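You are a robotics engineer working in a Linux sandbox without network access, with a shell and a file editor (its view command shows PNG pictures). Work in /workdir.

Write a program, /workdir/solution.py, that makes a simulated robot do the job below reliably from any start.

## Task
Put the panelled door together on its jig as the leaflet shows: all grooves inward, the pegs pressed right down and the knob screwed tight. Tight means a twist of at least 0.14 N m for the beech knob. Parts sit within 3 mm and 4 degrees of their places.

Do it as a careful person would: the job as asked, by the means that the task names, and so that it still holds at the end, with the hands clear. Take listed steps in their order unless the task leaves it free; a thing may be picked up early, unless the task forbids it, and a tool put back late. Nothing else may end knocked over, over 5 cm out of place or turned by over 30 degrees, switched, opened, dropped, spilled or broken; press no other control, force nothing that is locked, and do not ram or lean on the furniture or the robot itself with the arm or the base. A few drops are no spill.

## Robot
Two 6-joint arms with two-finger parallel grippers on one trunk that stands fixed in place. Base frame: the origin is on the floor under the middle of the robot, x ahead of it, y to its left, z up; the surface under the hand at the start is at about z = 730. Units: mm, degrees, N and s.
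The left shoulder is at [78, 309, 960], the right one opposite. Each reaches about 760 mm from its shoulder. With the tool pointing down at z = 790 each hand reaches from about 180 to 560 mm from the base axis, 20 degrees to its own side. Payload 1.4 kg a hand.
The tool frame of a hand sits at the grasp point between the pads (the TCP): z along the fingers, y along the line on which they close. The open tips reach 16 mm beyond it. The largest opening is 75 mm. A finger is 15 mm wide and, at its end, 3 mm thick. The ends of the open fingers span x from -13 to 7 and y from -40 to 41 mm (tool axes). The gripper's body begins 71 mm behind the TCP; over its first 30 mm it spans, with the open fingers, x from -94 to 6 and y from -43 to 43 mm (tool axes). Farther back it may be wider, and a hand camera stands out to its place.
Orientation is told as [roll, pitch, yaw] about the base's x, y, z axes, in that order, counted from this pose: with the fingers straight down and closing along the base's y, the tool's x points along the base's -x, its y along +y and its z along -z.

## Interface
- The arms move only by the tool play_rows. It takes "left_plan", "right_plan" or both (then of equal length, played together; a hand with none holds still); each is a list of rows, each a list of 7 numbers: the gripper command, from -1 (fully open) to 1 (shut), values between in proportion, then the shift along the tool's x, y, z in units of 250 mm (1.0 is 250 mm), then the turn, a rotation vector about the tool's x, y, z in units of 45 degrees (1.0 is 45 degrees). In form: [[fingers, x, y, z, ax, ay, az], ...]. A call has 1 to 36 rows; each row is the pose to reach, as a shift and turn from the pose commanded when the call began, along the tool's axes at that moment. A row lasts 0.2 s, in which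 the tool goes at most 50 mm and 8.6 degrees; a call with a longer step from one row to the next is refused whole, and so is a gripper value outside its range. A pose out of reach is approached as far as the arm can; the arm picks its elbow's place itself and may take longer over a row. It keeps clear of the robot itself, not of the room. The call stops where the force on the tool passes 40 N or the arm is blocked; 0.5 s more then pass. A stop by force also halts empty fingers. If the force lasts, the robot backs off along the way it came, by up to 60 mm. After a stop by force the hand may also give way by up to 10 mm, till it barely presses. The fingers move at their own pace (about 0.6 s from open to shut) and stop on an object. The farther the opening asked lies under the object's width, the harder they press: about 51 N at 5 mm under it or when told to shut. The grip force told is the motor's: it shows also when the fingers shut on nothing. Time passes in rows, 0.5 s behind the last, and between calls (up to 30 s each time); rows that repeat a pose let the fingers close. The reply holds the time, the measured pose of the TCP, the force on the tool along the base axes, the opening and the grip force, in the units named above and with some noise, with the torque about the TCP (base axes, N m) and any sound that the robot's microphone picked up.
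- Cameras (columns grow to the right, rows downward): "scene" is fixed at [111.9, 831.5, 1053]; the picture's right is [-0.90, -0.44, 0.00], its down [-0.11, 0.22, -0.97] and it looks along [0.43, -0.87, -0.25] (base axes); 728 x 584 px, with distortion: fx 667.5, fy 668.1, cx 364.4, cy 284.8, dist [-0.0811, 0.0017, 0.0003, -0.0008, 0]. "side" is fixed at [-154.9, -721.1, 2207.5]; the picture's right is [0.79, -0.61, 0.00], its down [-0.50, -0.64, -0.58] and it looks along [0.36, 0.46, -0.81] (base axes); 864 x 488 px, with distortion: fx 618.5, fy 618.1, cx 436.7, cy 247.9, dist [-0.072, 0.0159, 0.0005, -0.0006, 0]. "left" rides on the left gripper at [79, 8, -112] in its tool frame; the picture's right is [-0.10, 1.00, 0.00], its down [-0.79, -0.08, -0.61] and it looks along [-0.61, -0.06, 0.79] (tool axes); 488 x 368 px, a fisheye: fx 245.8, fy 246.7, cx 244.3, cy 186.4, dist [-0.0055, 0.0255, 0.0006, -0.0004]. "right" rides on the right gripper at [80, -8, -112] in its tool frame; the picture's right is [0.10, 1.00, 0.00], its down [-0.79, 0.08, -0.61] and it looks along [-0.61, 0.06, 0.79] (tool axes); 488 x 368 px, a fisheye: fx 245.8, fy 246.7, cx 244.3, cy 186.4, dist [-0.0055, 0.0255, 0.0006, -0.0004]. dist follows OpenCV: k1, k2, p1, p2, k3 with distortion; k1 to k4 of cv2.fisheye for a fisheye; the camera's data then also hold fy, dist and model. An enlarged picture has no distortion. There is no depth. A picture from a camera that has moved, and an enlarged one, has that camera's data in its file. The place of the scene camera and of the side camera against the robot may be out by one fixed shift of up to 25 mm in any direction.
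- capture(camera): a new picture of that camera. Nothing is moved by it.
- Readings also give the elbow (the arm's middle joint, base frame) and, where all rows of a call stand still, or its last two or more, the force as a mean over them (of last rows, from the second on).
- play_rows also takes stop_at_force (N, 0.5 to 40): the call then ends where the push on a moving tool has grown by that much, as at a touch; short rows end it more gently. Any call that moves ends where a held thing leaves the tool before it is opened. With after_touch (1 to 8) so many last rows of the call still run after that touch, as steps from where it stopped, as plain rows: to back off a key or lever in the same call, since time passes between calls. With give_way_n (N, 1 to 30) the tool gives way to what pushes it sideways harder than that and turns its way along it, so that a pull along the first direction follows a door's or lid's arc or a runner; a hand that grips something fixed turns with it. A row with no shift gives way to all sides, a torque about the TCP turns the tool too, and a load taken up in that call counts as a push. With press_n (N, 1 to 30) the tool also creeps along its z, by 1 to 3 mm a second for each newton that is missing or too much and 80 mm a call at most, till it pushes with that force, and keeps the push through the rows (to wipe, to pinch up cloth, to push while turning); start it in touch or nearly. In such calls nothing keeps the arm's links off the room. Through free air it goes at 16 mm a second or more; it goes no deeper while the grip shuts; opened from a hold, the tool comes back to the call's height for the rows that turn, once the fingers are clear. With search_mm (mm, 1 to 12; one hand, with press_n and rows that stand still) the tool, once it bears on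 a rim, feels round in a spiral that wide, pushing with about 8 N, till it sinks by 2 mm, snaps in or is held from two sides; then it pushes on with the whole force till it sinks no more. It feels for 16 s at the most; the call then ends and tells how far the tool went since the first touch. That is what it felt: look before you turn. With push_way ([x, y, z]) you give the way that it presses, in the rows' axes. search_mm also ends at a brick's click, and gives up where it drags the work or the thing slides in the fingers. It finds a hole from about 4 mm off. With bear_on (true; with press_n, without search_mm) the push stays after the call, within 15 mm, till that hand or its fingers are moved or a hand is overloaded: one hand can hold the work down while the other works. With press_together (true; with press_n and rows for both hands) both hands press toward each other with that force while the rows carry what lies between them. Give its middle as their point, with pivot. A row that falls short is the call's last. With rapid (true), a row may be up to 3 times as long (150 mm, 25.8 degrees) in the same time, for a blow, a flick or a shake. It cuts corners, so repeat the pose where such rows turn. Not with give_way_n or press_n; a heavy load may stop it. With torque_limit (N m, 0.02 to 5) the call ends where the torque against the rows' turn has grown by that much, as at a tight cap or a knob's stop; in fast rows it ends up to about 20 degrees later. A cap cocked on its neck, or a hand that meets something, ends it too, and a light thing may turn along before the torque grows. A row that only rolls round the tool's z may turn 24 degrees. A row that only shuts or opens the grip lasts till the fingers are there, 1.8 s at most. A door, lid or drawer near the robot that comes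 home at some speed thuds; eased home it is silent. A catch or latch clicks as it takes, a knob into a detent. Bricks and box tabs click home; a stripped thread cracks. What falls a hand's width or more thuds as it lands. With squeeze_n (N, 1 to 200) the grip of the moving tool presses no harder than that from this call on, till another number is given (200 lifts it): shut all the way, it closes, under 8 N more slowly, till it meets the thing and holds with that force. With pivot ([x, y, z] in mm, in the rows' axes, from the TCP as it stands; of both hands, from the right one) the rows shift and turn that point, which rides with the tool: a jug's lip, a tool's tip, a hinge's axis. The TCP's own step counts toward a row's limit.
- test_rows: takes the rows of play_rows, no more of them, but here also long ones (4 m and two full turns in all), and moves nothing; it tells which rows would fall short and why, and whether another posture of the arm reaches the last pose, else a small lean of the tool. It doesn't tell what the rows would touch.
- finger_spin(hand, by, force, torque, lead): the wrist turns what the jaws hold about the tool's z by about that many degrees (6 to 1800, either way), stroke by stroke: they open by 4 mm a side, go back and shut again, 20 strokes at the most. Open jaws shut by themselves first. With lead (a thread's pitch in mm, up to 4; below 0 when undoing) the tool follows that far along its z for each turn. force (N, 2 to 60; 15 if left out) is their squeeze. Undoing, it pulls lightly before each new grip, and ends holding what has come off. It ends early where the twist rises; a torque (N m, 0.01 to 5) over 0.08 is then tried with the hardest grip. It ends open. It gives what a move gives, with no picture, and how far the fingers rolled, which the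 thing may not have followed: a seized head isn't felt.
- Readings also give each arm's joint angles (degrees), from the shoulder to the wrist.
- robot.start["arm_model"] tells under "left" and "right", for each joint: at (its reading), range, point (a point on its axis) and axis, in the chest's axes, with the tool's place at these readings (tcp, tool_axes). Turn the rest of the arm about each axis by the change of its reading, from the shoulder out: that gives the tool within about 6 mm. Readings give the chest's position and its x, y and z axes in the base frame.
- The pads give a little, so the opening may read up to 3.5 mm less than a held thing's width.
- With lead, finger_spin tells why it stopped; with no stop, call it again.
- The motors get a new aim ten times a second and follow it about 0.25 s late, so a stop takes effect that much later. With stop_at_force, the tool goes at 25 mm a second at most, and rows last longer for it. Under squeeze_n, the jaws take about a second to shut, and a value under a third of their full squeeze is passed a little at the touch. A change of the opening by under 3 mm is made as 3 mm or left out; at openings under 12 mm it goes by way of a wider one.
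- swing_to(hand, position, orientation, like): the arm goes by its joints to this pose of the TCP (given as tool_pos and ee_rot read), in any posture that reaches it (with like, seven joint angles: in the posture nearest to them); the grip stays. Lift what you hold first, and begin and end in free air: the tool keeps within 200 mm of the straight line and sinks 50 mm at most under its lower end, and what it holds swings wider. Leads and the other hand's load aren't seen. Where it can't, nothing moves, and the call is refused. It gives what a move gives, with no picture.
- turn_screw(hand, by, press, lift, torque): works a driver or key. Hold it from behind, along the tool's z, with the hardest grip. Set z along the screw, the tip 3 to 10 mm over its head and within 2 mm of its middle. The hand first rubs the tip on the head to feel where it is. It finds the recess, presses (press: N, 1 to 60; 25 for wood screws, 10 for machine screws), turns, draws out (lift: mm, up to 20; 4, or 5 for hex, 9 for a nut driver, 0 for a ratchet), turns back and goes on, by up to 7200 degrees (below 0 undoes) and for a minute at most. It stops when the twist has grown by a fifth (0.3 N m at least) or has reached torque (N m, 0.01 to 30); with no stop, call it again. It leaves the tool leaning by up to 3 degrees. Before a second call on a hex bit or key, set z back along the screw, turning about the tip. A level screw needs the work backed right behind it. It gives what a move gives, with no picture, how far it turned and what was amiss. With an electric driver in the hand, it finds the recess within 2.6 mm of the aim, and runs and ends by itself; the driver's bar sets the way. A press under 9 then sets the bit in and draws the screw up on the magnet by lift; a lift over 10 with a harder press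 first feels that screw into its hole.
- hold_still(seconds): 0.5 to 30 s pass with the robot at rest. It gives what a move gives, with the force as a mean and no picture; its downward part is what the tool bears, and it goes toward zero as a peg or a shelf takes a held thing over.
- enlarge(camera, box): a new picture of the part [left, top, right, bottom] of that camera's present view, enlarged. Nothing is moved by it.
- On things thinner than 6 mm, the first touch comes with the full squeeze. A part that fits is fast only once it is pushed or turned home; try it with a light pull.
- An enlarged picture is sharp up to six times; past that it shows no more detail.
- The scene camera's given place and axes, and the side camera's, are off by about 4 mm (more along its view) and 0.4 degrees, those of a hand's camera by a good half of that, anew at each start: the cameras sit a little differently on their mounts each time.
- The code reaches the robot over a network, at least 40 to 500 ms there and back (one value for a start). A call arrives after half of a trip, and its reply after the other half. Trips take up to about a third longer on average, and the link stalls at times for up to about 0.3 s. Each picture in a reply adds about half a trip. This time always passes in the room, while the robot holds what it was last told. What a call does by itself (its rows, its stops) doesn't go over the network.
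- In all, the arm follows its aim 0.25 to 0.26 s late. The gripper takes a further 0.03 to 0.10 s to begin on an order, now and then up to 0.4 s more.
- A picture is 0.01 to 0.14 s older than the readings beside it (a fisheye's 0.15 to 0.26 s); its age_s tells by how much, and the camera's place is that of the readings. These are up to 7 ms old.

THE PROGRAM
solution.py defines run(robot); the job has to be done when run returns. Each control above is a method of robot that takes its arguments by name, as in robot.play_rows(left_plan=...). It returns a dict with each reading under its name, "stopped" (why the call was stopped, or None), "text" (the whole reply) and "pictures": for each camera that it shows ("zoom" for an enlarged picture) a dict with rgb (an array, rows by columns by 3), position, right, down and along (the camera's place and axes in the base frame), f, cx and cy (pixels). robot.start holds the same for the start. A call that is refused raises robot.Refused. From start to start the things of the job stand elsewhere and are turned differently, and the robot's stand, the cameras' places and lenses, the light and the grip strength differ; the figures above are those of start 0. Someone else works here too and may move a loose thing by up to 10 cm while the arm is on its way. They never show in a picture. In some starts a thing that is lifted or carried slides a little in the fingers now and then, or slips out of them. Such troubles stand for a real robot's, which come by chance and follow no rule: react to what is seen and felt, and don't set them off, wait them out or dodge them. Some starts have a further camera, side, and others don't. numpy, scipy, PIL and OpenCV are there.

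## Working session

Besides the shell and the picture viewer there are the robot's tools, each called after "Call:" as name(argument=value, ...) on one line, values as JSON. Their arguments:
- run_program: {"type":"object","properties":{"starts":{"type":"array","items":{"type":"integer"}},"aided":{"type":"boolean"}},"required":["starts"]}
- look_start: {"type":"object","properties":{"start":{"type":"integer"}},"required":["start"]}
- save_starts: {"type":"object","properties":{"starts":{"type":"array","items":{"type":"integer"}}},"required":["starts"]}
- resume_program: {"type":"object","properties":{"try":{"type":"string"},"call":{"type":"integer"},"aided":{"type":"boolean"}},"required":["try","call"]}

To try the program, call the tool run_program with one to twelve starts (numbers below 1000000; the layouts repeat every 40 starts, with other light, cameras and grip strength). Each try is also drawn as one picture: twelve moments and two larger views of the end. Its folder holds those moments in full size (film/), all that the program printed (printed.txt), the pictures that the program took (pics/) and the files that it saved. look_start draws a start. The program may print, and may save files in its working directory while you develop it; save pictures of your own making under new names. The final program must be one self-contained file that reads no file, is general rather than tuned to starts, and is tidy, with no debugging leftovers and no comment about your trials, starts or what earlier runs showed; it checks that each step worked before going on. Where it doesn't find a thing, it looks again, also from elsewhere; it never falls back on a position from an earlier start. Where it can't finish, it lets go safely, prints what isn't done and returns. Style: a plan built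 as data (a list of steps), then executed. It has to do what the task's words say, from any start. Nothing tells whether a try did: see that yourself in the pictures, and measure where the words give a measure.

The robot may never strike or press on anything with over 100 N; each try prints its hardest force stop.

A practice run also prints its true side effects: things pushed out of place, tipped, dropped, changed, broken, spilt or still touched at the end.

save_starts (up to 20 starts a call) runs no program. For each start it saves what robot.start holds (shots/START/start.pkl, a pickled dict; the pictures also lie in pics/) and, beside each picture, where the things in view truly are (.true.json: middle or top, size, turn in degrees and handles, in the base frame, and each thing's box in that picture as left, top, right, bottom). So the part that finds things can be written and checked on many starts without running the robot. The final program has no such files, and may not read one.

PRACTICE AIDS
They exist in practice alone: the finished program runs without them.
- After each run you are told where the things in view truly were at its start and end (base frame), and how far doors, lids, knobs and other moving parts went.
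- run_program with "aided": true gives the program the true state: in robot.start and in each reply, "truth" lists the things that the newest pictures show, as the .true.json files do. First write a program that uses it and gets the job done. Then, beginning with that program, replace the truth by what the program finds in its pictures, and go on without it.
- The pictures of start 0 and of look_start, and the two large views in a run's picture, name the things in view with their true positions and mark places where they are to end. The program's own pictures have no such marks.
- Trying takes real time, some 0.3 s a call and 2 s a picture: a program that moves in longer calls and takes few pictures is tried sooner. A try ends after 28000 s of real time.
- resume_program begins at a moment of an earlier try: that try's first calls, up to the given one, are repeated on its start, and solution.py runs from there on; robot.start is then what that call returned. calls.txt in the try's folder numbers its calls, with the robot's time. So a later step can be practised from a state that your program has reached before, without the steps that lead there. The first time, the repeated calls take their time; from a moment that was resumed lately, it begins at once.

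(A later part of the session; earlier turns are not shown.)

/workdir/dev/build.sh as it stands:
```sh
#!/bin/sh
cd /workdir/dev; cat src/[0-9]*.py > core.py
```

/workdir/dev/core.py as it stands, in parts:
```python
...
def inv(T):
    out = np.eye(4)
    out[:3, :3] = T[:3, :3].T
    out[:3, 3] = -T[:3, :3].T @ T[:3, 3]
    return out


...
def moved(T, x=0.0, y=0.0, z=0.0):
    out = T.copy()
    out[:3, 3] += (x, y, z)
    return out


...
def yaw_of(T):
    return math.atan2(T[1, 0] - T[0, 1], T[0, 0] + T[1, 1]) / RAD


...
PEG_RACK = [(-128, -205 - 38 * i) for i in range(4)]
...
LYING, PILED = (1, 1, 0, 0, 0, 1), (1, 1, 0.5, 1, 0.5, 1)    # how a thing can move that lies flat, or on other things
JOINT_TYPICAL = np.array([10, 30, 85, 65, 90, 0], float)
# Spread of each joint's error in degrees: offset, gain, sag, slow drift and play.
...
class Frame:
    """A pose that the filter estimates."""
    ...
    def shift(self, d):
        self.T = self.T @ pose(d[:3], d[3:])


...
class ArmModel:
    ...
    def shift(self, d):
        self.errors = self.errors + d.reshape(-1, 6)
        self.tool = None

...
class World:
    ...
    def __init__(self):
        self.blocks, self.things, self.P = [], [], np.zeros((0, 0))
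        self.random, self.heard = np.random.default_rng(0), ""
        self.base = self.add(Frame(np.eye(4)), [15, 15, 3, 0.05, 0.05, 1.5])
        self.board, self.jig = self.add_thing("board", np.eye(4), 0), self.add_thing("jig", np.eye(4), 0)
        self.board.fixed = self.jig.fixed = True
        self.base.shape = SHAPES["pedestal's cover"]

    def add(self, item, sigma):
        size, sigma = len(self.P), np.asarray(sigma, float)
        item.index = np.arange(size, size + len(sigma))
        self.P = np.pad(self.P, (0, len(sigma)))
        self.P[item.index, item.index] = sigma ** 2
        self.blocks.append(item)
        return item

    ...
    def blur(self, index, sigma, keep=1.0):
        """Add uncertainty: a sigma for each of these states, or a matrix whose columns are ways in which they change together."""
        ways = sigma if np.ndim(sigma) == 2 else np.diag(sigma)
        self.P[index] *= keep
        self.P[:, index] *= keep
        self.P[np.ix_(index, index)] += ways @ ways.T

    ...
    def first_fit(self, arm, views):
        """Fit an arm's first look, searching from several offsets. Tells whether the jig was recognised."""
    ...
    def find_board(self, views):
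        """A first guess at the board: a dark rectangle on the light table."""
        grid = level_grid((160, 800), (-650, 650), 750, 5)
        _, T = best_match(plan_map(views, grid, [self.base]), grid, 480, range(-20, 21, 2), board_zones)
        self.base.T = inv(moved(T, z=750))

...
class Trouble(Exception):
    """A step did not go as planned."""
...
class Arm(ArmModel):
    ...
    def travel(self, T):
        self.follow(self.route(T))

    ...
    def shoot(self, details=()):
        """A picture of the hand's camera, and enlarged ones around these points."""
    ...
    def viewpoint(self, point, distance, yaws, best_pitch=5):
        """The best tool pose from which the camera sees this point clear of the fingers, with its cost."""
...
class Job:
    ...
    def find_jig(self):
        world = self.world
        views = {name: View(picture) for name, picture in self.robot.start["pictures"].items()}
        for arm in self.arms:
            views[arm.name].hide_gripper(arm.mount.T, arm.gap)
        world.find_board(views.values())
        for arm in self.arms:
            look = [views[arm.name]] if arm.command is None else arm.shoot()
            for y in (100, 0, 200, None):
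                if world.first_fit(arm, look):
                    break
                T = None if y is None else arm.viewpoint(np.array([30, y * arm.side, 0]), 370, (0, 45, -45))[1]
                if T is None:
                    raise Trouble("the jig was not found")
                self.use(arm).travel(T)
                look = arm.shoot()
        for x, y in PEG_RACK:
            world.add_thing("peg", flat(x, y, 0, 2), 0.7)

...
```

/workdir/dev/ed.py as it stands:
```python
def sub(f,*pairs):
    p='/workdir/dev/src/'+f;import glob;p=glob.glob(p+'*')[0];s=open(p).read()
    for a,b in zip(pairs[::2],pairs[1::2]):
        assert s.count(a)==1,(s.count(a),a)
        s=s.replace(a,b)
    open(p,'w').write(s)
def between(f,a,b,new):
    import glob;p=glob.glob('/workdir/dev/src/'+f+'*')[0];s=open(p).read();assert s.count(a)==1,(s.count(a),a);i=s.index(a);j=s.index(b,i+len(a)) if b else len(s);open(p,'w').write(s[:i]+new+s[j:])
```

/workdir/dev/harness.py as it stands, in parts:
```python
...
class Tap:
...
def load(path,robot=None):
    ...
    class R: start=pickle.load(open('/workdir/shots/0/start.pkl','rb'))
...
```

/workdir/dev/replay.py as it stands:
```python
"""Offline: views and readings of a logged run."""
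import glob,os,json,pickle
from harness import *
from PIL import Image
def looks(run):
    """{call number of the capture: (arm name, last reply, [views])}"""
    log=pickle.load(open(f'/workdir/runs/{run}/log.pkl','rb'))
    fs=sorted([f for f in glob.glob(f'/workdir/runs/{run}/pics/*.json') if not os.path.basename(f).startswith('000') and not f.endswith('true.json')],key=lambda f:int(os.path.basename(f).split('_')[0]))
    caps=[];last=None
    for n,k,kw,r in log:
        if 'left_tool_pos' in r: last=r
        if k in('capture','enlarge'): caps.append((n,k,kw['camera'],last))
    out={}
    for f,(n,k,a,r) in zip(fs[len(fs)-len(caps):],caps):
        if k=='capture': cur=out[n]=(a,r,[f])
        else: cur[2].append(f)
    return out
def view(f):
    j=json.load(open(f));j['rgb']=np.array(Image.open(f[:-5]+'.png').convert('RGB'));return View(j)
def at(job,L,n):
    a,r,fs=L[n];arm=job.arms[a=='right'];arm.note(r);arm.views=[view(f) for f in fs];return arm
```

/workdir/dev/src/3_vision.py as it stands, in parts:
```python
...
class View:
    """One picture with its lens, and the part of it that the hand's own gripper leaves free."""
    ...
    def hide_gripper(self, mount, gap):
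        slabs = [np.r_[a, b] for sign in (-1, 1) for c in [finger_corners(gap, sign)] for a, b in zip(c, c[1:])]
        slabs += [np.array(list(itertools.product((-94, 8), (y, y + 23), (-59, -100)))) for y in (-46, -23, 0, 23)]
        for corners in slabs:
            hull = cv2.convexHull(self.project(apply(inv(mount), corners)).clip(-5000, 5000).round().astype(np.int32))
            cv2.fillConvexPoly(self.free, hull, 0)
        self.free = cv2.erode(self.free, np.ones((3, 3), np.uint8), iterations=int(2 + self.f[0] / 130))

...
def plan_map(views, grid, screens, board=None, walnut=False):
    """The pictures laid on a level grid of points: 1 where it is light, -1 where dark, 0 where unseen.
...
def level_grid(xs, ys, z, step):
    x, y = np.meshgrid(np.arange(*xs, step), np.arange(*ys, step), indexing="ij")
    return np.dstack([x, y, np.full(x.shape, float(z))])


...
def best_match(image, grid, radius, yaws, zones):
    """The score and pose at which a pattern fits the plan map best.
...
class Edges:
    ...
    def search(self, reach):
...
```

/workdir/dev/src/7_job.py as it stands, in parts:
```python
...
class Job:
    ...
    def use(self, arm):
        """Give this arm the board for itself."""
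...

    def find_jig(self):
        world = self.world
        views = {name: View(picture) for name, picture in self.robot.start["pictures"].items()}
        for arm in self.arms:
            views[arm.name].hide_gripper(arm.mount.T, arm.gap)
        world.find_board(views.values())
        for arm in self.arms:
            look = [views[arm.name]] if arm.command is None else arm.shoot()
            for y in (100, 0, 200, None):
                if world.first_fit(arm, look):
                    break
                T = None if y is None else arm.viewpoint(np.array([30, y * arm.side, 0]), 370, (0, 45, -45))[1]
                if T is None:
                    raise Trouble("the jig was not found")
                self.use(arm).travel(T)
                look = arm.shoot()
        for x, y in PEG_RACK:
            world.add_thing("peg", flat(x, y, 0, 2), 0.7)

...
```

View /tmp/s.png

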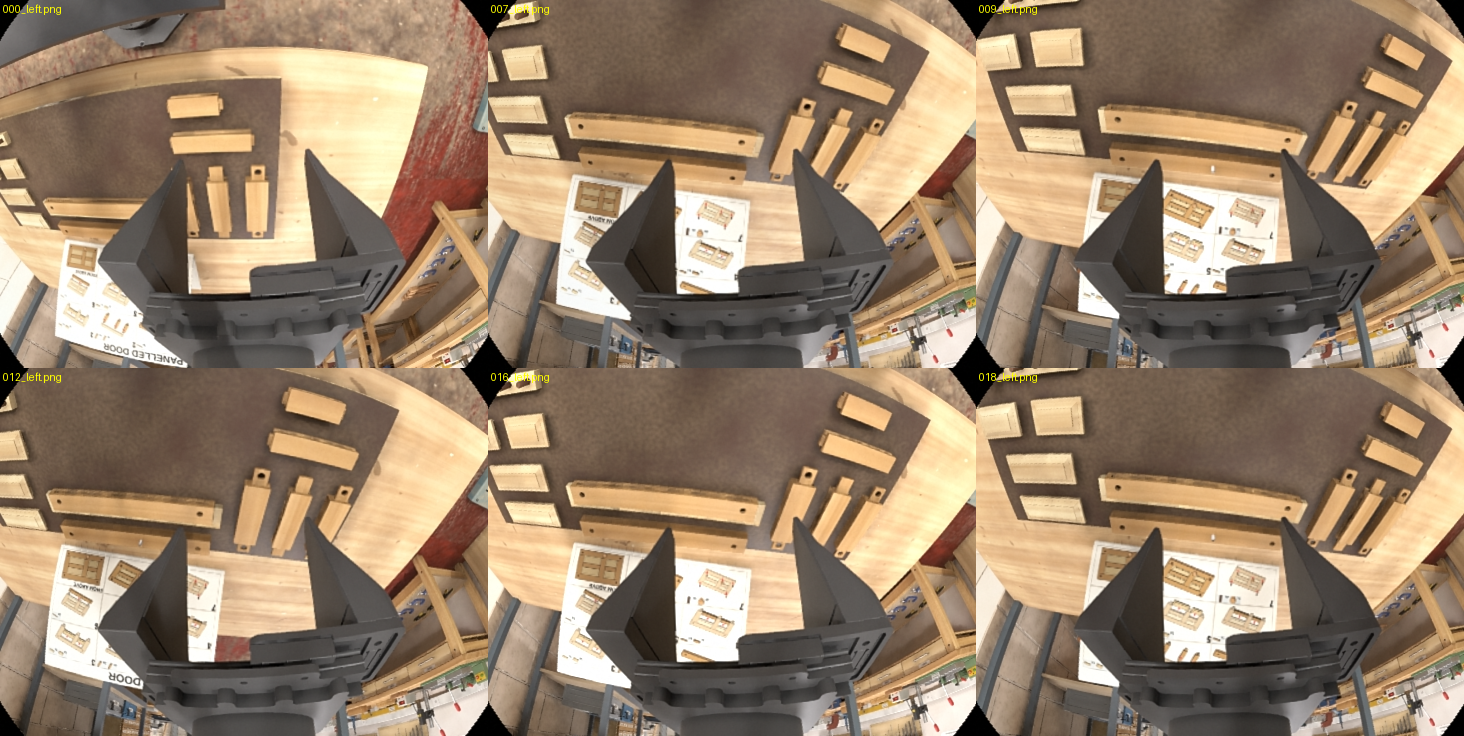

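```bash
cd /workdir; sed -n '/^def level_grid/,$p' dev/src/3_vision.py; cat > /tmp/a4.py <<'E'
import sys;sys.path.insert(0,'/workdir/dev')
from replay import *
run='054_start311'
job=load(f'/workdir/runs/{run}/snap_0.pkl');W=job.world
P=f'/workdir/runs/{run}/pics/000_'
views={n:view(P+n+'.json') for n in ('left','right','scene','side') if os.path.exists(P+n+'.json')}
for arm in job.arms: views[arm.name].hide_gripper(arm.mount.T,arm.gap)
grid = level_grid((160, 800), (-650, 650), 750, 5)
ims=[plan_map(v, grid, [W.base]) for v in [[v] for v in views.values()]+[list(views.values())]]
im=np.concatenate([np.nan_to_num(i) for i in ims],0);print(im.min(),im.max())
cv2.imwrite('/tmp/s.png',cv2.resize(((im.clip(-1,1)+1)*127).astype(np.uint8),None,fx=1.6,fy=1.6))
E
OMP_NUM_THREADS=1 python3 /tmp/a4.py
```

```text
def level_grid(xs, ys, z, step):
    x, y = np.meshgrid(np.arange(*xs, step), np.arange(*ys, step), indexing="ij")
    return np.dstack([x, y, np.full(x.shape, float(z))])


def footprint(shape, T, grid, grow=0.0):
    """Which grid points lie under the shape at pose T."""
    p = apply(inv(T), grid.reshape(-1, 3))[:, None, :2]
    inside = (p > shape.boxes[:, :2, 0] - grow) & (p < shape.boxes[:, :2, 1] + grow)
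    return inside.all(2).any(1).reshape(grid.shape[:2])


def best_match(image, grid, radius, yaws, zones):
    """The score and pose at which a pattern fits the plan map best.

    zones(patch, T) gives, for the pattern at pose T, pairs of a sign (1 for light) and the patch's points in that zone.
    """
    step = grid[1, 0, 0] - grid[0, 0, 0]
    half = step * math.ceil(radius / step)
    patch = level_grid((-half, half + 1), (-half, half + 1), 0, step)
    found = []
    for yaw in yaws:
        pattern = zones(patch, flat(0, 0, yaw))
        kernel = sum(sign * zone / zone.sum() for sign, zone in pattern) / len(pattern)
        score = cv2.filter2D(image, -1, kernel.astype(np.float32), borderType=cv2.BORDER_CONSTANT)
        i, j = np.unravel_index(score.argmax(), score.shape)
        found.append((score[i, j], flat(*grid[i, j, :2], yaw)))
    return max(found, key=lambda match: match[0])


def board_zones(patch, T):
    """Light table beside the board, dark between its ends, the light stile and fence, the dark work area."""
    x, y, _ = apply(inv(T), patch).transpose(2, 0, 1)
    y = np.abs(y)
    return [(1, (np.abs(x) < 150) & (y > 405) & (y < 445)), (-1, (np.abs(x) < 170) & (y > 330) & (y < 398)),
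            (1, (x > 178) & (x < 210) & (y < 400)), (1, (x > 50) & (x < 100) & (y < 170)),
            (-1, (x > -170) & (x < 45) & (y < 170)), (-1, (x > 0) & (x < 45) & (y < 170)),
            (-1, (x > 40) & (x < 170) & (y > 176) & (y < 205))]


def likely_places(shape, image, grid):
    """The poses at which the plan map best shows a light footprint of this shape within a dark rim."""
    def zones(patch, T):
        return [(1, footprint(shape, T, patch)), (-1, footprint(shape, T, patch, 10) & ~footprint(shape, T, patch, 2))]

    untried = np.ones(image.shape, bool)
    for _ in range(3):
        score, T = best_match(image * untried, grid, shape.length / 2 + 20, [0] if shape.period < 180 else range(0, 180, 5), zones)
        if score > 0.3:
            untried &= ~footprint(shape, T, grid)
            yield T


def box_hits(boxes, origin, ways):
    """For each ray and box the distance to it (inf for a miss) and the axis of the face that is hit."""
    t = (boxes - origin[:, None]) / np.where(np.abs(ways) < 1e-9, 1e-9, ways)[:, None, :, None]
    near, far = np.minimum(t[..., 0], t[..., 1]), np.maximum(t[..., 0], t[..., 1]).min(2)
    enter = near.max(2)
    return np.where((enter < far) & (enter > 0), enter, np.inf), near.argmax(2)


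def cast(things, origin, ways, skip=None):
    """Distance, tone and index of what each ray meets first; beyond the board lies the light table.

    With skip, that thing is left out and the holes count too: this gives the background of its outline.
    """
    depth, tone, which = np.full(len(ways), np.inf), np.full(len(ways), TOP), np.full(len(ways), -1)
    for k, thing in enumerate(things):
        if k == skip:
            continue
        back = inv(thing.pose())
        start, local = apply(back, origin), ways @ back[:3, :3].T
        i = np.nonzero(box_hits(thing.shape.bounds[None], start, local)[0][:, 0] < depth)[0]
        reach, axis = box_hits(thing.shape.boxes, start, local[i])
        box, row = reach.argmin(1), np.arange(len(i))
        nearer = reach[row, box] < depth[i]
        i, box, row = i[nearer], box[nearer], row[nearer]
        depth[i], which[i] = reach[row, box], k
        tone[i] = thing.shape.tones[box, (axis[row, box] == 2).astype(int)]
        for *middle, radius in thing.shape.holes if skip is not None else ():
            tone[i[np.linalg.norm(start + local[i] * depth[i, None] - middle, axis=1) < radius + 1.5]] = UNSURE
    return depth, tone, which


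class Edges:
    """Edge points of one body in one view, with picture normals that point from dark to light.

    Sharp points lie right against the dark; the others have a side face of unknown brightness beside them.
    """

    def __init__(self, view, body, points, normals, sharp, walnut=False):
        self.view, self.body, self.points, self.normals, self.sharp = view, body, points, normals, sharp
        self.walnut, self.found, self.strength = walnut, None, None

    def linearise(self):
        """Pixels, their change along the normals for a twist of the body, and pixels per mm."""
        world = apply(self.body.pose(), self.points)
        local = apply(inv(self.view.camera), world)
        px = self.view.project(local)
        slope = np.stack([((self.view.project(local + 0.01 * axis) - px) * self.normals).sum(1) / 0.01
                          for axis in self.view.camera[:3, :3]], 1)
        return px, np.c_[slope, np.cross(world, slope)], np.linalg.norm(slope, axis=1)

    def search(self, reach):
        px = self.view.project(apply(inv(self.view.camera) @ self.body.pose(), self.points))
        steps, rise = self.view.edge_profiles(px, self.normals, reach, self.walnut)
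        k = (rise * np.exp(-0.4 * (steps / reach) ** 2))[:, 1:-1].argmax(1) + 1
        before, peak, after = (rise[np.arange(len(k)), k + d] for d in (-1, 0, 1))
        offset = 0.25 * (before - after) / np.minimum(before - 2 * peak + after, -1e-6)
        self.found = (px * self.normals).sum(1) + steps[k] + offset.clip(-0.5, 0.5)
        self.strength = np.where(np.abs(offset) < 0.5, peak, 0)


def picture_normals(view, local, ways):
    along = unit(view.project(local + 0.1 * ways) - view.project(local))
    return np.c_[-along[:, 1], along[:, 0]]


def seen_at(view, things, pixels, skip=None):
    return cast(things, view.camera[:3, 3], view.rays(pixels) @ view.camera[:3, :3].T, skip)[:2]


def box_edges(view, things, wanted):
    """The edges of the wanted things where the camera should see a light top against something darker."""
    pieces = []
    for k, thing in enumerate(things):
        if thing in wanted and not thing.shape.round:
            T = inv(view.camera) @ thing.pose()
            local = apply(T, thing.shape.edges)
            px, ok = view.shows(local)
            normals = picture_normals(view, local[ok], thing.shape.edge_ways[ok] @ T[:3, :3].T)
            pieces.append((np.full(ok.sum(), k), thing.shape.edges[ok], np.linalg.norm(local[ok], axis=1), normals, px[ok]))
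    if not pieces:
        return []
    owner, points, distance, normals, px = map(np.concatenate, zip(*pieces))
    (depth0, tone0), (depth1, tone1) = (seen_at(view, things, px + offset * normals) for offset in (-0.04, 0.04))
    on_edge = np.minimum(np.abs(depth0 - distance), np.abs(depth1 - distance)) < 1.2
    dark, light = np.minimum(tone0, tone1), np.maximum(tone0, tone1)
    normals *= np.sign(tone1 - tone0)[:, None]
    i = np.nonzero(on_edge & (dark >= 0) & (dark < TOP) & (light == TOP))[0]
    below, above = (seen_at(view, things, px[i] + offset * normals[i])[1] for offset in (-2.5, 2.5))
    sharp = np.zeros(len(owner), bool)
    sharp[i] = (below == DARK) & (dark[i] == DARK)
    i = i[(above == TOP) & (below != TOP)]
    return [Edges(view, things[k], points[j], normals[j], sharp[j]) for k in np.unique(owner[i]) for j in [i[owner[i] == k]]]


def marked_edges(view, things, body, points, ways, outward, tone, skip=None, masked=True, walnut=False):
    """Outline points of something of this tone that show against the opposite tone. Walnut shows by its redness against all."""
    T = inv(view.camera) @ body.pose()
    local = apply(T, points)
    px, ok = view.shows(local, masked=masked)
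    normals = picture_normals(view, local, ways @ T[:3, :3].T)
    normals *= np.sign(((view.project(local + 0.1 * outward @ T[:3, :3].T) - px) * normals).sum(1))[:, None]
    for offset in (0.3, 3.0):
        depth, behind = seen_at(view, things, px + offset * normals, skip)
        ok &= (walnut | (behind == TOP - tone)) & (depth > np.linalg.norm(local, axis=1) - 1.5 * offset - 1)
    return [Edges(view, body, points[ok], normals[ok] * (1 if tone == DARK else -1), ok[ok], walnut)] if ok.any() else []


def round_outline(shape, eye):
    """Points, directions and outward normals of the outline of a turned part seen from eye."""
    axis = unit(np.array([0, 0, shape.height / 2]) - eye)
    a = unit(np.cross(axis, (0.6, 0.8, 0.01)))
    rays = shape.skin - eye
    plane = np.c_[rays @ a, rays @ np.cross(axis, a)] / (rays @ axis)[:, None]
    hull = cv2.convexHull((plane * 1000).astype(np.float32), returnPoints=False).ravel()
    loop, head = shape.skin[hull], shape.head[hull]
    ways = np.roll(loop, -1, 0) - loop
    run = np.r_[0, np.cumsum(np.linalg.norm(ways, axis=1))]
    at = np.arange(0, run[-1], 2.0)
    k = np.searchsorted(run, at, "right") - 1
    at, k = (v[(head == np.roll(head, -1))[k]] for v in (at, k))
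    points = loop[k] + unit(ways[k]) * (at - run[k])[:, None]
    outward = unit(np.cross(ways[k], points - eye))
    return points, unit(ways[k]), outward * np.sign((outward * (points - loop.mean(0))).sum(1))[:, None]


def expected_edges(view, things, wanted):
    edges = box_edges(view, things, wanted)
    for k, thing in enumerate(things):
        if thing in wanted and thing.shape.round:
            outline = round_outline(thing.shape, apply(inv(thing.pose()), view.camera[:3, 3]))
            lit = (outline[2][:, 2] < 0.1) | (thing.hand is None) | (thing.shape.tone == DARK)    # the hand shades the top
            found = marked_edges(view, things, thing, *(v[lit] for v in outline), thing.shape.tone, skip=k)
            if thing.shape.tone == DARK and (thing.shape.fallen or thing.hand is None and not any(len(e.points) > 8 for e in found)):
                found = marked_edges(view, things, thing, *outline, TOP, skip=k, walnut=True)
            edges += found
        elif thing in wanted and thing.shape.holes:
            points = np.concatenate([ring(r, z, 16, x, y) for x, y, z, r in thing.shape.holes])
            outward = np.tile(ring(1, 0), (len(thing.shape.holes), 1))
            edges += marked_edges(view, things, thing, points, np.cross((0, 0, 1), outward), outward, DARK)
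    return edges


def finger_edges(view, things, hand):
    points, ways, outward = [], [], []
    for sign, (line, out) in itertools.product((-1, 1), zip(FINGER_OUTLINES, (-1, 1))):
        ends = np.array(line, float) * (1, sign, 1)
        points.append(np.linspace(*ends, 8))
        ways.append(np.tile(unit(ends[1] - ends[0]), (8, 1)))
        outward.append(np.tile((0, sign * out, 0), (8, 1)))
    return marked_edges(view, things, hand, *map(np.concatenate, (points, ways, outward)), DARK, masked=False)

-1.0 1.0
```

View /tmp/s.png

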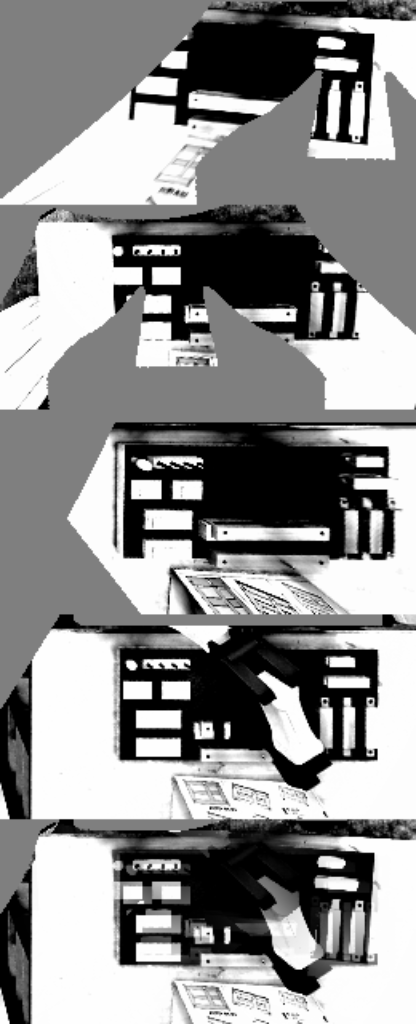

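```bash
cd /workdir; sed -n '/^def plan_map/,/^def level_grid/p' dev/src/3_vision.py; cat > /tmp/a5.py <<'E'
import sys;sys.path.insert(0,'/workdir/dev')
from replay import *
import re
B={}
for k,v in {(485,55):[0],(385,105):[1,10,30,35,39],(485,105):[2,4,33],(385,-45):[3,16,23,37],(335,-45):[5],(335,5):[6,13,34],(485,5):[7,19,22,32],(435,55):[8,9,17,29],(435,5):[11,18,26,28],(435,105):[12,14,15,25,27,31],(385,55):[20,38],(335,105):[21,36],(485,-45):[24]}.items():
    for i in v: B[i]=k
S={}
for d in glob.glob('/workdir/runs/*/pics/000_left.json'):
    s=int(re.search(r'start(\d+)',d)[1])
    if os.path.exists(d.replace('pics/000_left.json','snap_0.pkl')): S[s]=d[:-9]
grid = level_grid((160, 800), (-650, 650), 750, 5);R={}
for s,P in sorted(S.items()):
    job=load(P.replace('pics/000_','snap_0.pkl'));W=job.world
    views={n:view(P+n+'.json') for n in ('left','right','scene','side') if os.path.exists(P+n+'.json')}
    for arm in job.arms: views[arm.name].hide_gripper(arm.mount.T,arm.gap)
    one=[plan_map([v], grid, [W.base]) for v in views.values()]
    seen=sum((i!=0)*1.0 for i in one)
    for name,im in dict(now=plan_map(views.values(),grid,[W.base]),mean=sum(one),norm=sum(one)/np.maximum(seen,1),noside=plan_map(list(views.values())[:3],grid,[W.base])).items():
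        _,T=best_match(im.astype(np.float32),grid,480,range(-20,21,2),board_zones)
        R.setdefault(name,[]).append((s,*(T[:2,3]-B[s%40]),yaw_of(T)))
for n,r in R.items():
    r=np.array(r);print(n,len(r),'rms',np.sqrt((r[:,1:]**2).mean(0)),'max',np.abs(r[:,1:]).max(0),[tuple(x.round().astype(int).tolist()) for x in r if abs(x[3])>4 or np.abs(x[1:3]).max()>30])
E
OMP_NUM_THREADS=1 python3 /tmp/a5.py
```

```text
def plan_map(views, grid, screens, board=None, walnut=False):
    """The pictures laid on a level grid of points: 1 where it is light, -1 where dark, 0 where unseen.

    Where the board's points are given, light means lighter than the board nearby, which holds in a shadow too.
    With walnut, it means redder than what is close beside.
    """
    total, weight = np.zeros(grid.shape[:2], np.float32), np.full(grid.shape[:2], 1e-9, np.float32)
    for view in views:
        local = apply(inv(view.camera), grid.reshape(-1, 3))
        px, ok = view.shows(local)
        steep = (view.camera[2, 3] - grid[0, 0, 2]) / np.linalg.norm(local, axis=1)
        ok &= steep > (0 if board is None else 0.7)
        ok[ok] = cast(screens, view.camera[:3, 3], unit(local[ok]) @ view.camera[:3, :3].T)[2] < 0
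        if ok.sum() > 500:
            seen = ok.reshape(total.shape)
            level = np.maximum(view.sample(view.walnut if walnut else view.wood, px.clip(-1e4, 1e4).reshape(*total.shape, 2)), 0) + 5
            if board is None:
                dark, light = np.percentile(level[seen], (8, 95))
                signed = 4 * (level - dark) / max(light - dark, 0.6 * dark) - 2
            else:
                cells, step = (9, 0.135) if walnut else (35, 0.5)
                ground = np.where(seen, cv2.blur(level, (3, 3)), np.float32(999)) * board
                signed = (2 * np.log(level / (cv2.morphologyEx(ground, cv2.MORPH_OPEN, np.ones((cells, cells))) + 1)) / step - 2) * board
            w = seen * steep.reshape(total.shape) ** 10
            total += w * signed.clip(-1, 1)
            weight += w
    return total / weight


def level_grid(xs, ys, z, step):
now 58 rms [12.18  8.69  2.48] max [50. 20. 12.] [(167, 0, 0, -8), (218, -15, 15, -8), (277, -50, -20, 4), (311, -25, 5, 12)]
mean 58 rms [ 9.96 11.89  1.14] max [30. 50.  6.] [(64, -15, 0, -6), (276, 10, 50, 0)]
norm 58 rms [10.4  11.87  0.64] max [30. 50.  4.] [(276, 10, 50, 0)]
noside 58 rms [15.44 14.81  3.03] max [45. 45. 12.] [(56, 5, 0, -8), (60, 0, 15, 6), (64, -20, 0, -6), (82, 35, -35, -6), (104, -35, -10, -6), (179, 30, -35, -4), (180, -5, 20, 6), (262, 0, 45, -12), (277, -45, -10, 0), (313, -15, 45, 0), (317, -35, -20, 4)]
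```

```bash
cd /workdir; cat > /tmp/e3.py <<'E'
import sys;sys.path.insert(0,'/workdir/dev')
from ed import *
sub('3','''            w = seen * steep.reshape(total.shape) ** 10
''','''            w = seen * steep.reshape(total.shape) ** (EXP if board is None else 10)
''')
sub('4','''        grid = level_grid((160, 800), (-650, 650), 750, 5)
        _, T = best_match(plan_map(views, grid, [self.base]), grid, 480, range(-20, 21, 2), board_zones)
        self.base.T = inv(moved(T, z=750))
''','''        grid, self.base.T = level_grid((160, 800), (-650, 650), 750, 5), np.eye(4)
        _, T = best_match(plan_map(views, grid, [self.base]), grid, 480, range(-20, 21, 2), board_zones)
        self.base.T = inv(moved(T, z=750))
        self.blur(self.base.index, BASE_ERRORS, 0.0)
        self.shift(np.zeros(len(self.P)))    # the arms' poses follow
''','''self.add(Frame(np.eye(4)), [15, 15, 3, 0.05, 0.05, 1.5])''','''self.add(Frame(np.eye(4)), BASE_ERRORS)''',
'''JOINT_TYPICAL =''','''BASE_ERRORS = (15, 15, 3, 0.05, 0.05, 1.5)    # of the first guess at the board, in mm and degrees
JOINT_TYPICAL =''')
sub('7','''        for arm in self.arms:
            views[arm.name].hide_gripper(arm.mount.T, arm.gap)
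        world.find_board(views.values())
        for arm in self.arms:
            look = [views[arm.name]] if arm.command is None else arm.shoot()
''','''        for arm in self.arms:
            if arm.command is not None:
                views[arm.name], = arm.shoot()
            views[arm.name].hide_gripper(arm.mount.T, arm.gap)
        world.find_board(views.values())
        for arm in self.arms:
            look = [views[arm.name]] if arm.command is None else arm.shoot()
''')
E
python3 /tmp/e3.py; sh dev/build.sh; sed -i 's/^    one=.*//; s/^    seen=.*//; s/    for name,im in dict(now.*/    for name in (0,1,2,3,5):\n        core.EXP=name;im=plan_map(views.values(),grid,[W.base])/' /tmp/a5.py; OMP_NUM_THREADS=1 python3 /tmp/a5.py
```

```text
0 58 rms [10.4  11.87  0.64] max [30. 50.  4.] [(276, 10, 50, 0)]
1 58 rms [10.4   9.21  0.74] max [30. 25.  4.] []
2 58 rms [11.24  8.73  0.37] max [40. 20.  2.] [(277, -40, -10, 0)]
3 58 rms [11.82  8.41  1.14] max [45. 20.  6.] [(277, -45, -10, 0), (311, -25, 10, 6)]
5 58 rms [11.01  8.12  1.55] max [45. 20.  6.] [(167, 0, 0, -6), (277, -45, -10, 0), (311, -25, 10, 6)]
```

```bash
cd /workdir; cat > /tmp/e4.py <<'E'
import sys;sys.path.insert(0,'/workdir/dev')
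from ed import *
sub('3','''(EXP if board''','''(1 if board''')
between('7','''    def find_jig(self):''','''        for x, y in PEG_RACK:
            world.add_thing''','''    def find_jig(self):
        """Guess the board's place from all the cameras; then let each hand's camera recognise the jig."""
        world = self.world
        views = {name: View(self.robot.capture(camera=name)["pictures"][name]) for name in self.robot.start["pictures"]}
        for arm in self.arms:
            views[arm.name].hide_gripper(arm.mount.T, arm.gap)
        world.find_board(views.values())
        for arm in self.arms:
            for y in (100, 0, 200, None):
                if world.first_fit(arm, arm.shoot()):
                    break
                T = None if y is None else arm.viewpoint(np.array([30, y * arm.side, 0]), 370, (0, 45, -45))[1]
                if T is None:
                    raise Trouble("the jig was not found")
                self.use(arm).travel(T)
''')
E
python3 /tmp/e4.py; sh dev/build.sh; sed -n '/def find_jig/,/def search(/p' dev/src/7_job.py; cat dev/src/1_geometry.py | head -30; sed -n '1,/^def plan_map/p' dev/src/3_vision.py
```

```text
    def find_jig(self):
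        """Guess the board's place from all the cameras; then let each hand's camera recognise the jig."""
        world = self.world
        views = {name: View(self.robot.capture(camera=name)["pictures"][name]) for name in self.robot.start["pictures"]}
        for arm in self.arms:
            views[arm.name].hide_gripper(arm.mount.T, arm.gap)
        world.find_board(views.values())
        for arm in self.arms:
            for y in (100, 0, 200, None):
                if world.first_fit(arm, arm.shoot()):
                    break
                T = None if y is None else arm.viewpoint(np.array([30, y * arm.side, 0]), 370, (0, 45, -45))[1]
                if T is None:
                    raise Trouble("the jig was not found")
                self.use(arm).travel(T)
        for x, y in PEG_RACK:
            world.add_thing("peg", flat(x, y, 0, 2), 0.7)

    def search(self):
"""Assemble the panelled door on its jig.

All places are told in the frame of the jig board: origin in the middle of its top, x toward the
fence, z up; units are mm, degrees and N. The hand cameras fit models of the parts to the edges in
their pictures. One Kalman filter keeps the parts' poses and the arms' errors together, so every
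look also calibrates the arm that took it. PLAN, at the end, lists the leaflet's steps.
"""
import contextlib
import functools
import itertools
import math

import cv2
import numpy as np
from scipy.optimize import linprog

# ------------------------------------------------------------------ geometry and kinematics

RAD = math.pi / 180
TOOL_DOWN = np.diag([-1.0, 1.0, -1.0, 1.0])
JOINT_LIMITS = np.array([[-148, 173], [-88, 118], [2, 175], [-88, 88], [2, 178], [-118, 118]], float)
JOINT_HOME = np.array([0, 0, 90, 90, 90, 0], float)


def pose(place=(0, 0, 0), turn=(0, 0, 0)):
    """The 4 x 4 pose with this place and rotation vector."""
    T = np.eye(4)
    T[:3, :3] = cv2.Rodrigues(np.asarray(turn, float) * RAD)[0]
    T[:3, 3] = place
    return T

# ------------------------------------------------------------------ pictures

class View:
    """One picture with its lens, and the part of it that the hand's own gripper leaves free."""

    def __init__(self, picture):
        self.rgb = picture["rgb"]
        self.size = np.array(self.rgb.shape[1::-1])
        self.f = np.array([picture["f"], picture.get("fy", picture["f"])])
        self.centre = np.array([picture["cx"], picture["cy"]])
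        self.fisheye = picture.get("model") == "fisheye"
        self.dist = np.array(picture.get("dist", [0, 0, 0, 0]), float)
        u, _, v = np.linalg.svd(np.array([picture["right"], picture["down"], picture["along"]], float).T)
        self.given = pose(picture["position"])
        self.given[:3, :3] = u @ v
        self.wood = self.rgb.astype(np.float32) @ np.float32([0.9, 0.3, -0.45])
        self.free = np.ones(self.rgb.shape[:2], np.uint8)
        self.camera, self.contrast = self.given, 20.0

    def walnut(self):
        """High where the picture is as red and as dark as a peg."""
        red, green, _ = cv2.split(cv2.GaussianBlur(self.rgb.astype(np.float32) + 8, (0, 0), 0.9))
        return 1000 * (red / green) ** 2 / green.clip(50) ** 0.17

    def bend(self, angle):
        a2, k = angle * angle, self.dist
        return 1 + a2 * (k[0] + a2 * (k[1] + a2 * (k[2] + a2 * k[3])))

    def project(self, points):
        if self.fisheye:
            r = np.hypot(points[:, 0], points[:, 1]) + 1e-9
            angle = np.arctan2(r, points[:, 2])
            scale = angle * self.bend(angle) / r
        else:
            scale = 1 / np.maximum(points[:, 2], 1.0)
            scale *= 1 + self.dist[0] * np.minimum((points[:, :2] ** 2).sum(1) * scale ** 2, 1.5)
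        return points[:, :2] * scale[:, None] * self.f + self.centre

    def rays(self, pixels):
        u = (pixels - self.centre) / self.f
        if not self.fisheye:
            return unit(np.c_[u, np.ones(len(u))])
        angle = r = np.hypot(*u.T) + 1e-9
        for _ in range(5):
            angle = r / self.bend(angle)
        return np.c_[u * (np.sin(angle) / r)[:, None], np.cos(angle)]

    def shows(self, points, margin=4, masked=True):
        """Pixels of points in the camera's frame, and which of them are in sight."""
        px = self.project(points)
        ok = (points[:, 2] > 0.42 * np.linalg.norm(points, axis=1)) & ((px > margin) & (px < self.size - 1 - margin)).all(1)
        if masked:
            ok[ok] = self.free[px[ok, 1].round().astype(int), px[ok, 0].round().astype(int)] > 0
        return px, ok

    def hide_gripper(self, mount, gap):
        slabs = [np.r_[a, b] for sign in (-1, 1) for c in [finger_corners(gap, sign)] for a, b in zip(c, c[1:])]
        slabs += [np.array(list(itertools.product((-94, 8), (y, y + 23), (-59, -100)))) for y in (-46, -23, 0, 23)]
        for corners in slabs:
            hull = cv2.convexHull(self.project(apply(inv(mount), corners)).clip(-5000, 5000).round().astype(np.int32))
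            cv2.fillConvexPoly(self.free, hull, 0)
        self.free = cv2.erode(self.free, np.ones((3, 3), np.uint8), iterations=int(2 + self.f[0] / 130))

    def sample(self, image, pixels):
        p = pixels.astype(np.float32)
        return cv2.remap(image, p[..., 0], p[..., 1], cv2.INTER_CUBIC, borderMode=cv2.BORDER_REPLICATE)

    def edge_profiles(self, pixels, normals, reach, walnut):
        """Steps along each normal, and by how many percent the picture gets lighter, or redder, across each step."""
        image, percent = (self.walnut, 300) if walnut else (self.wood, 100)
        steps = np.arange(-reach - 1.25, reach + 1.3, 0.5)
        along = np.c_[normals[:, 1], -normals[:, 0]]
        line = pixels[:, None] + steps[:, None] * normals[:, None]
        level = sum(self.sample(image, line + k * along[:, None]) for k in (-1.3, 0, 1.3)) / 3
        return (steps[3:] + steps[:-3]) / 2, (level[:, 3:] - level[:, :-3]) * percent / (level.mean(1, keepdims=True).clip(0) + 15)


def plan_map(views, grid, screens, board=None, walnut=False):
```

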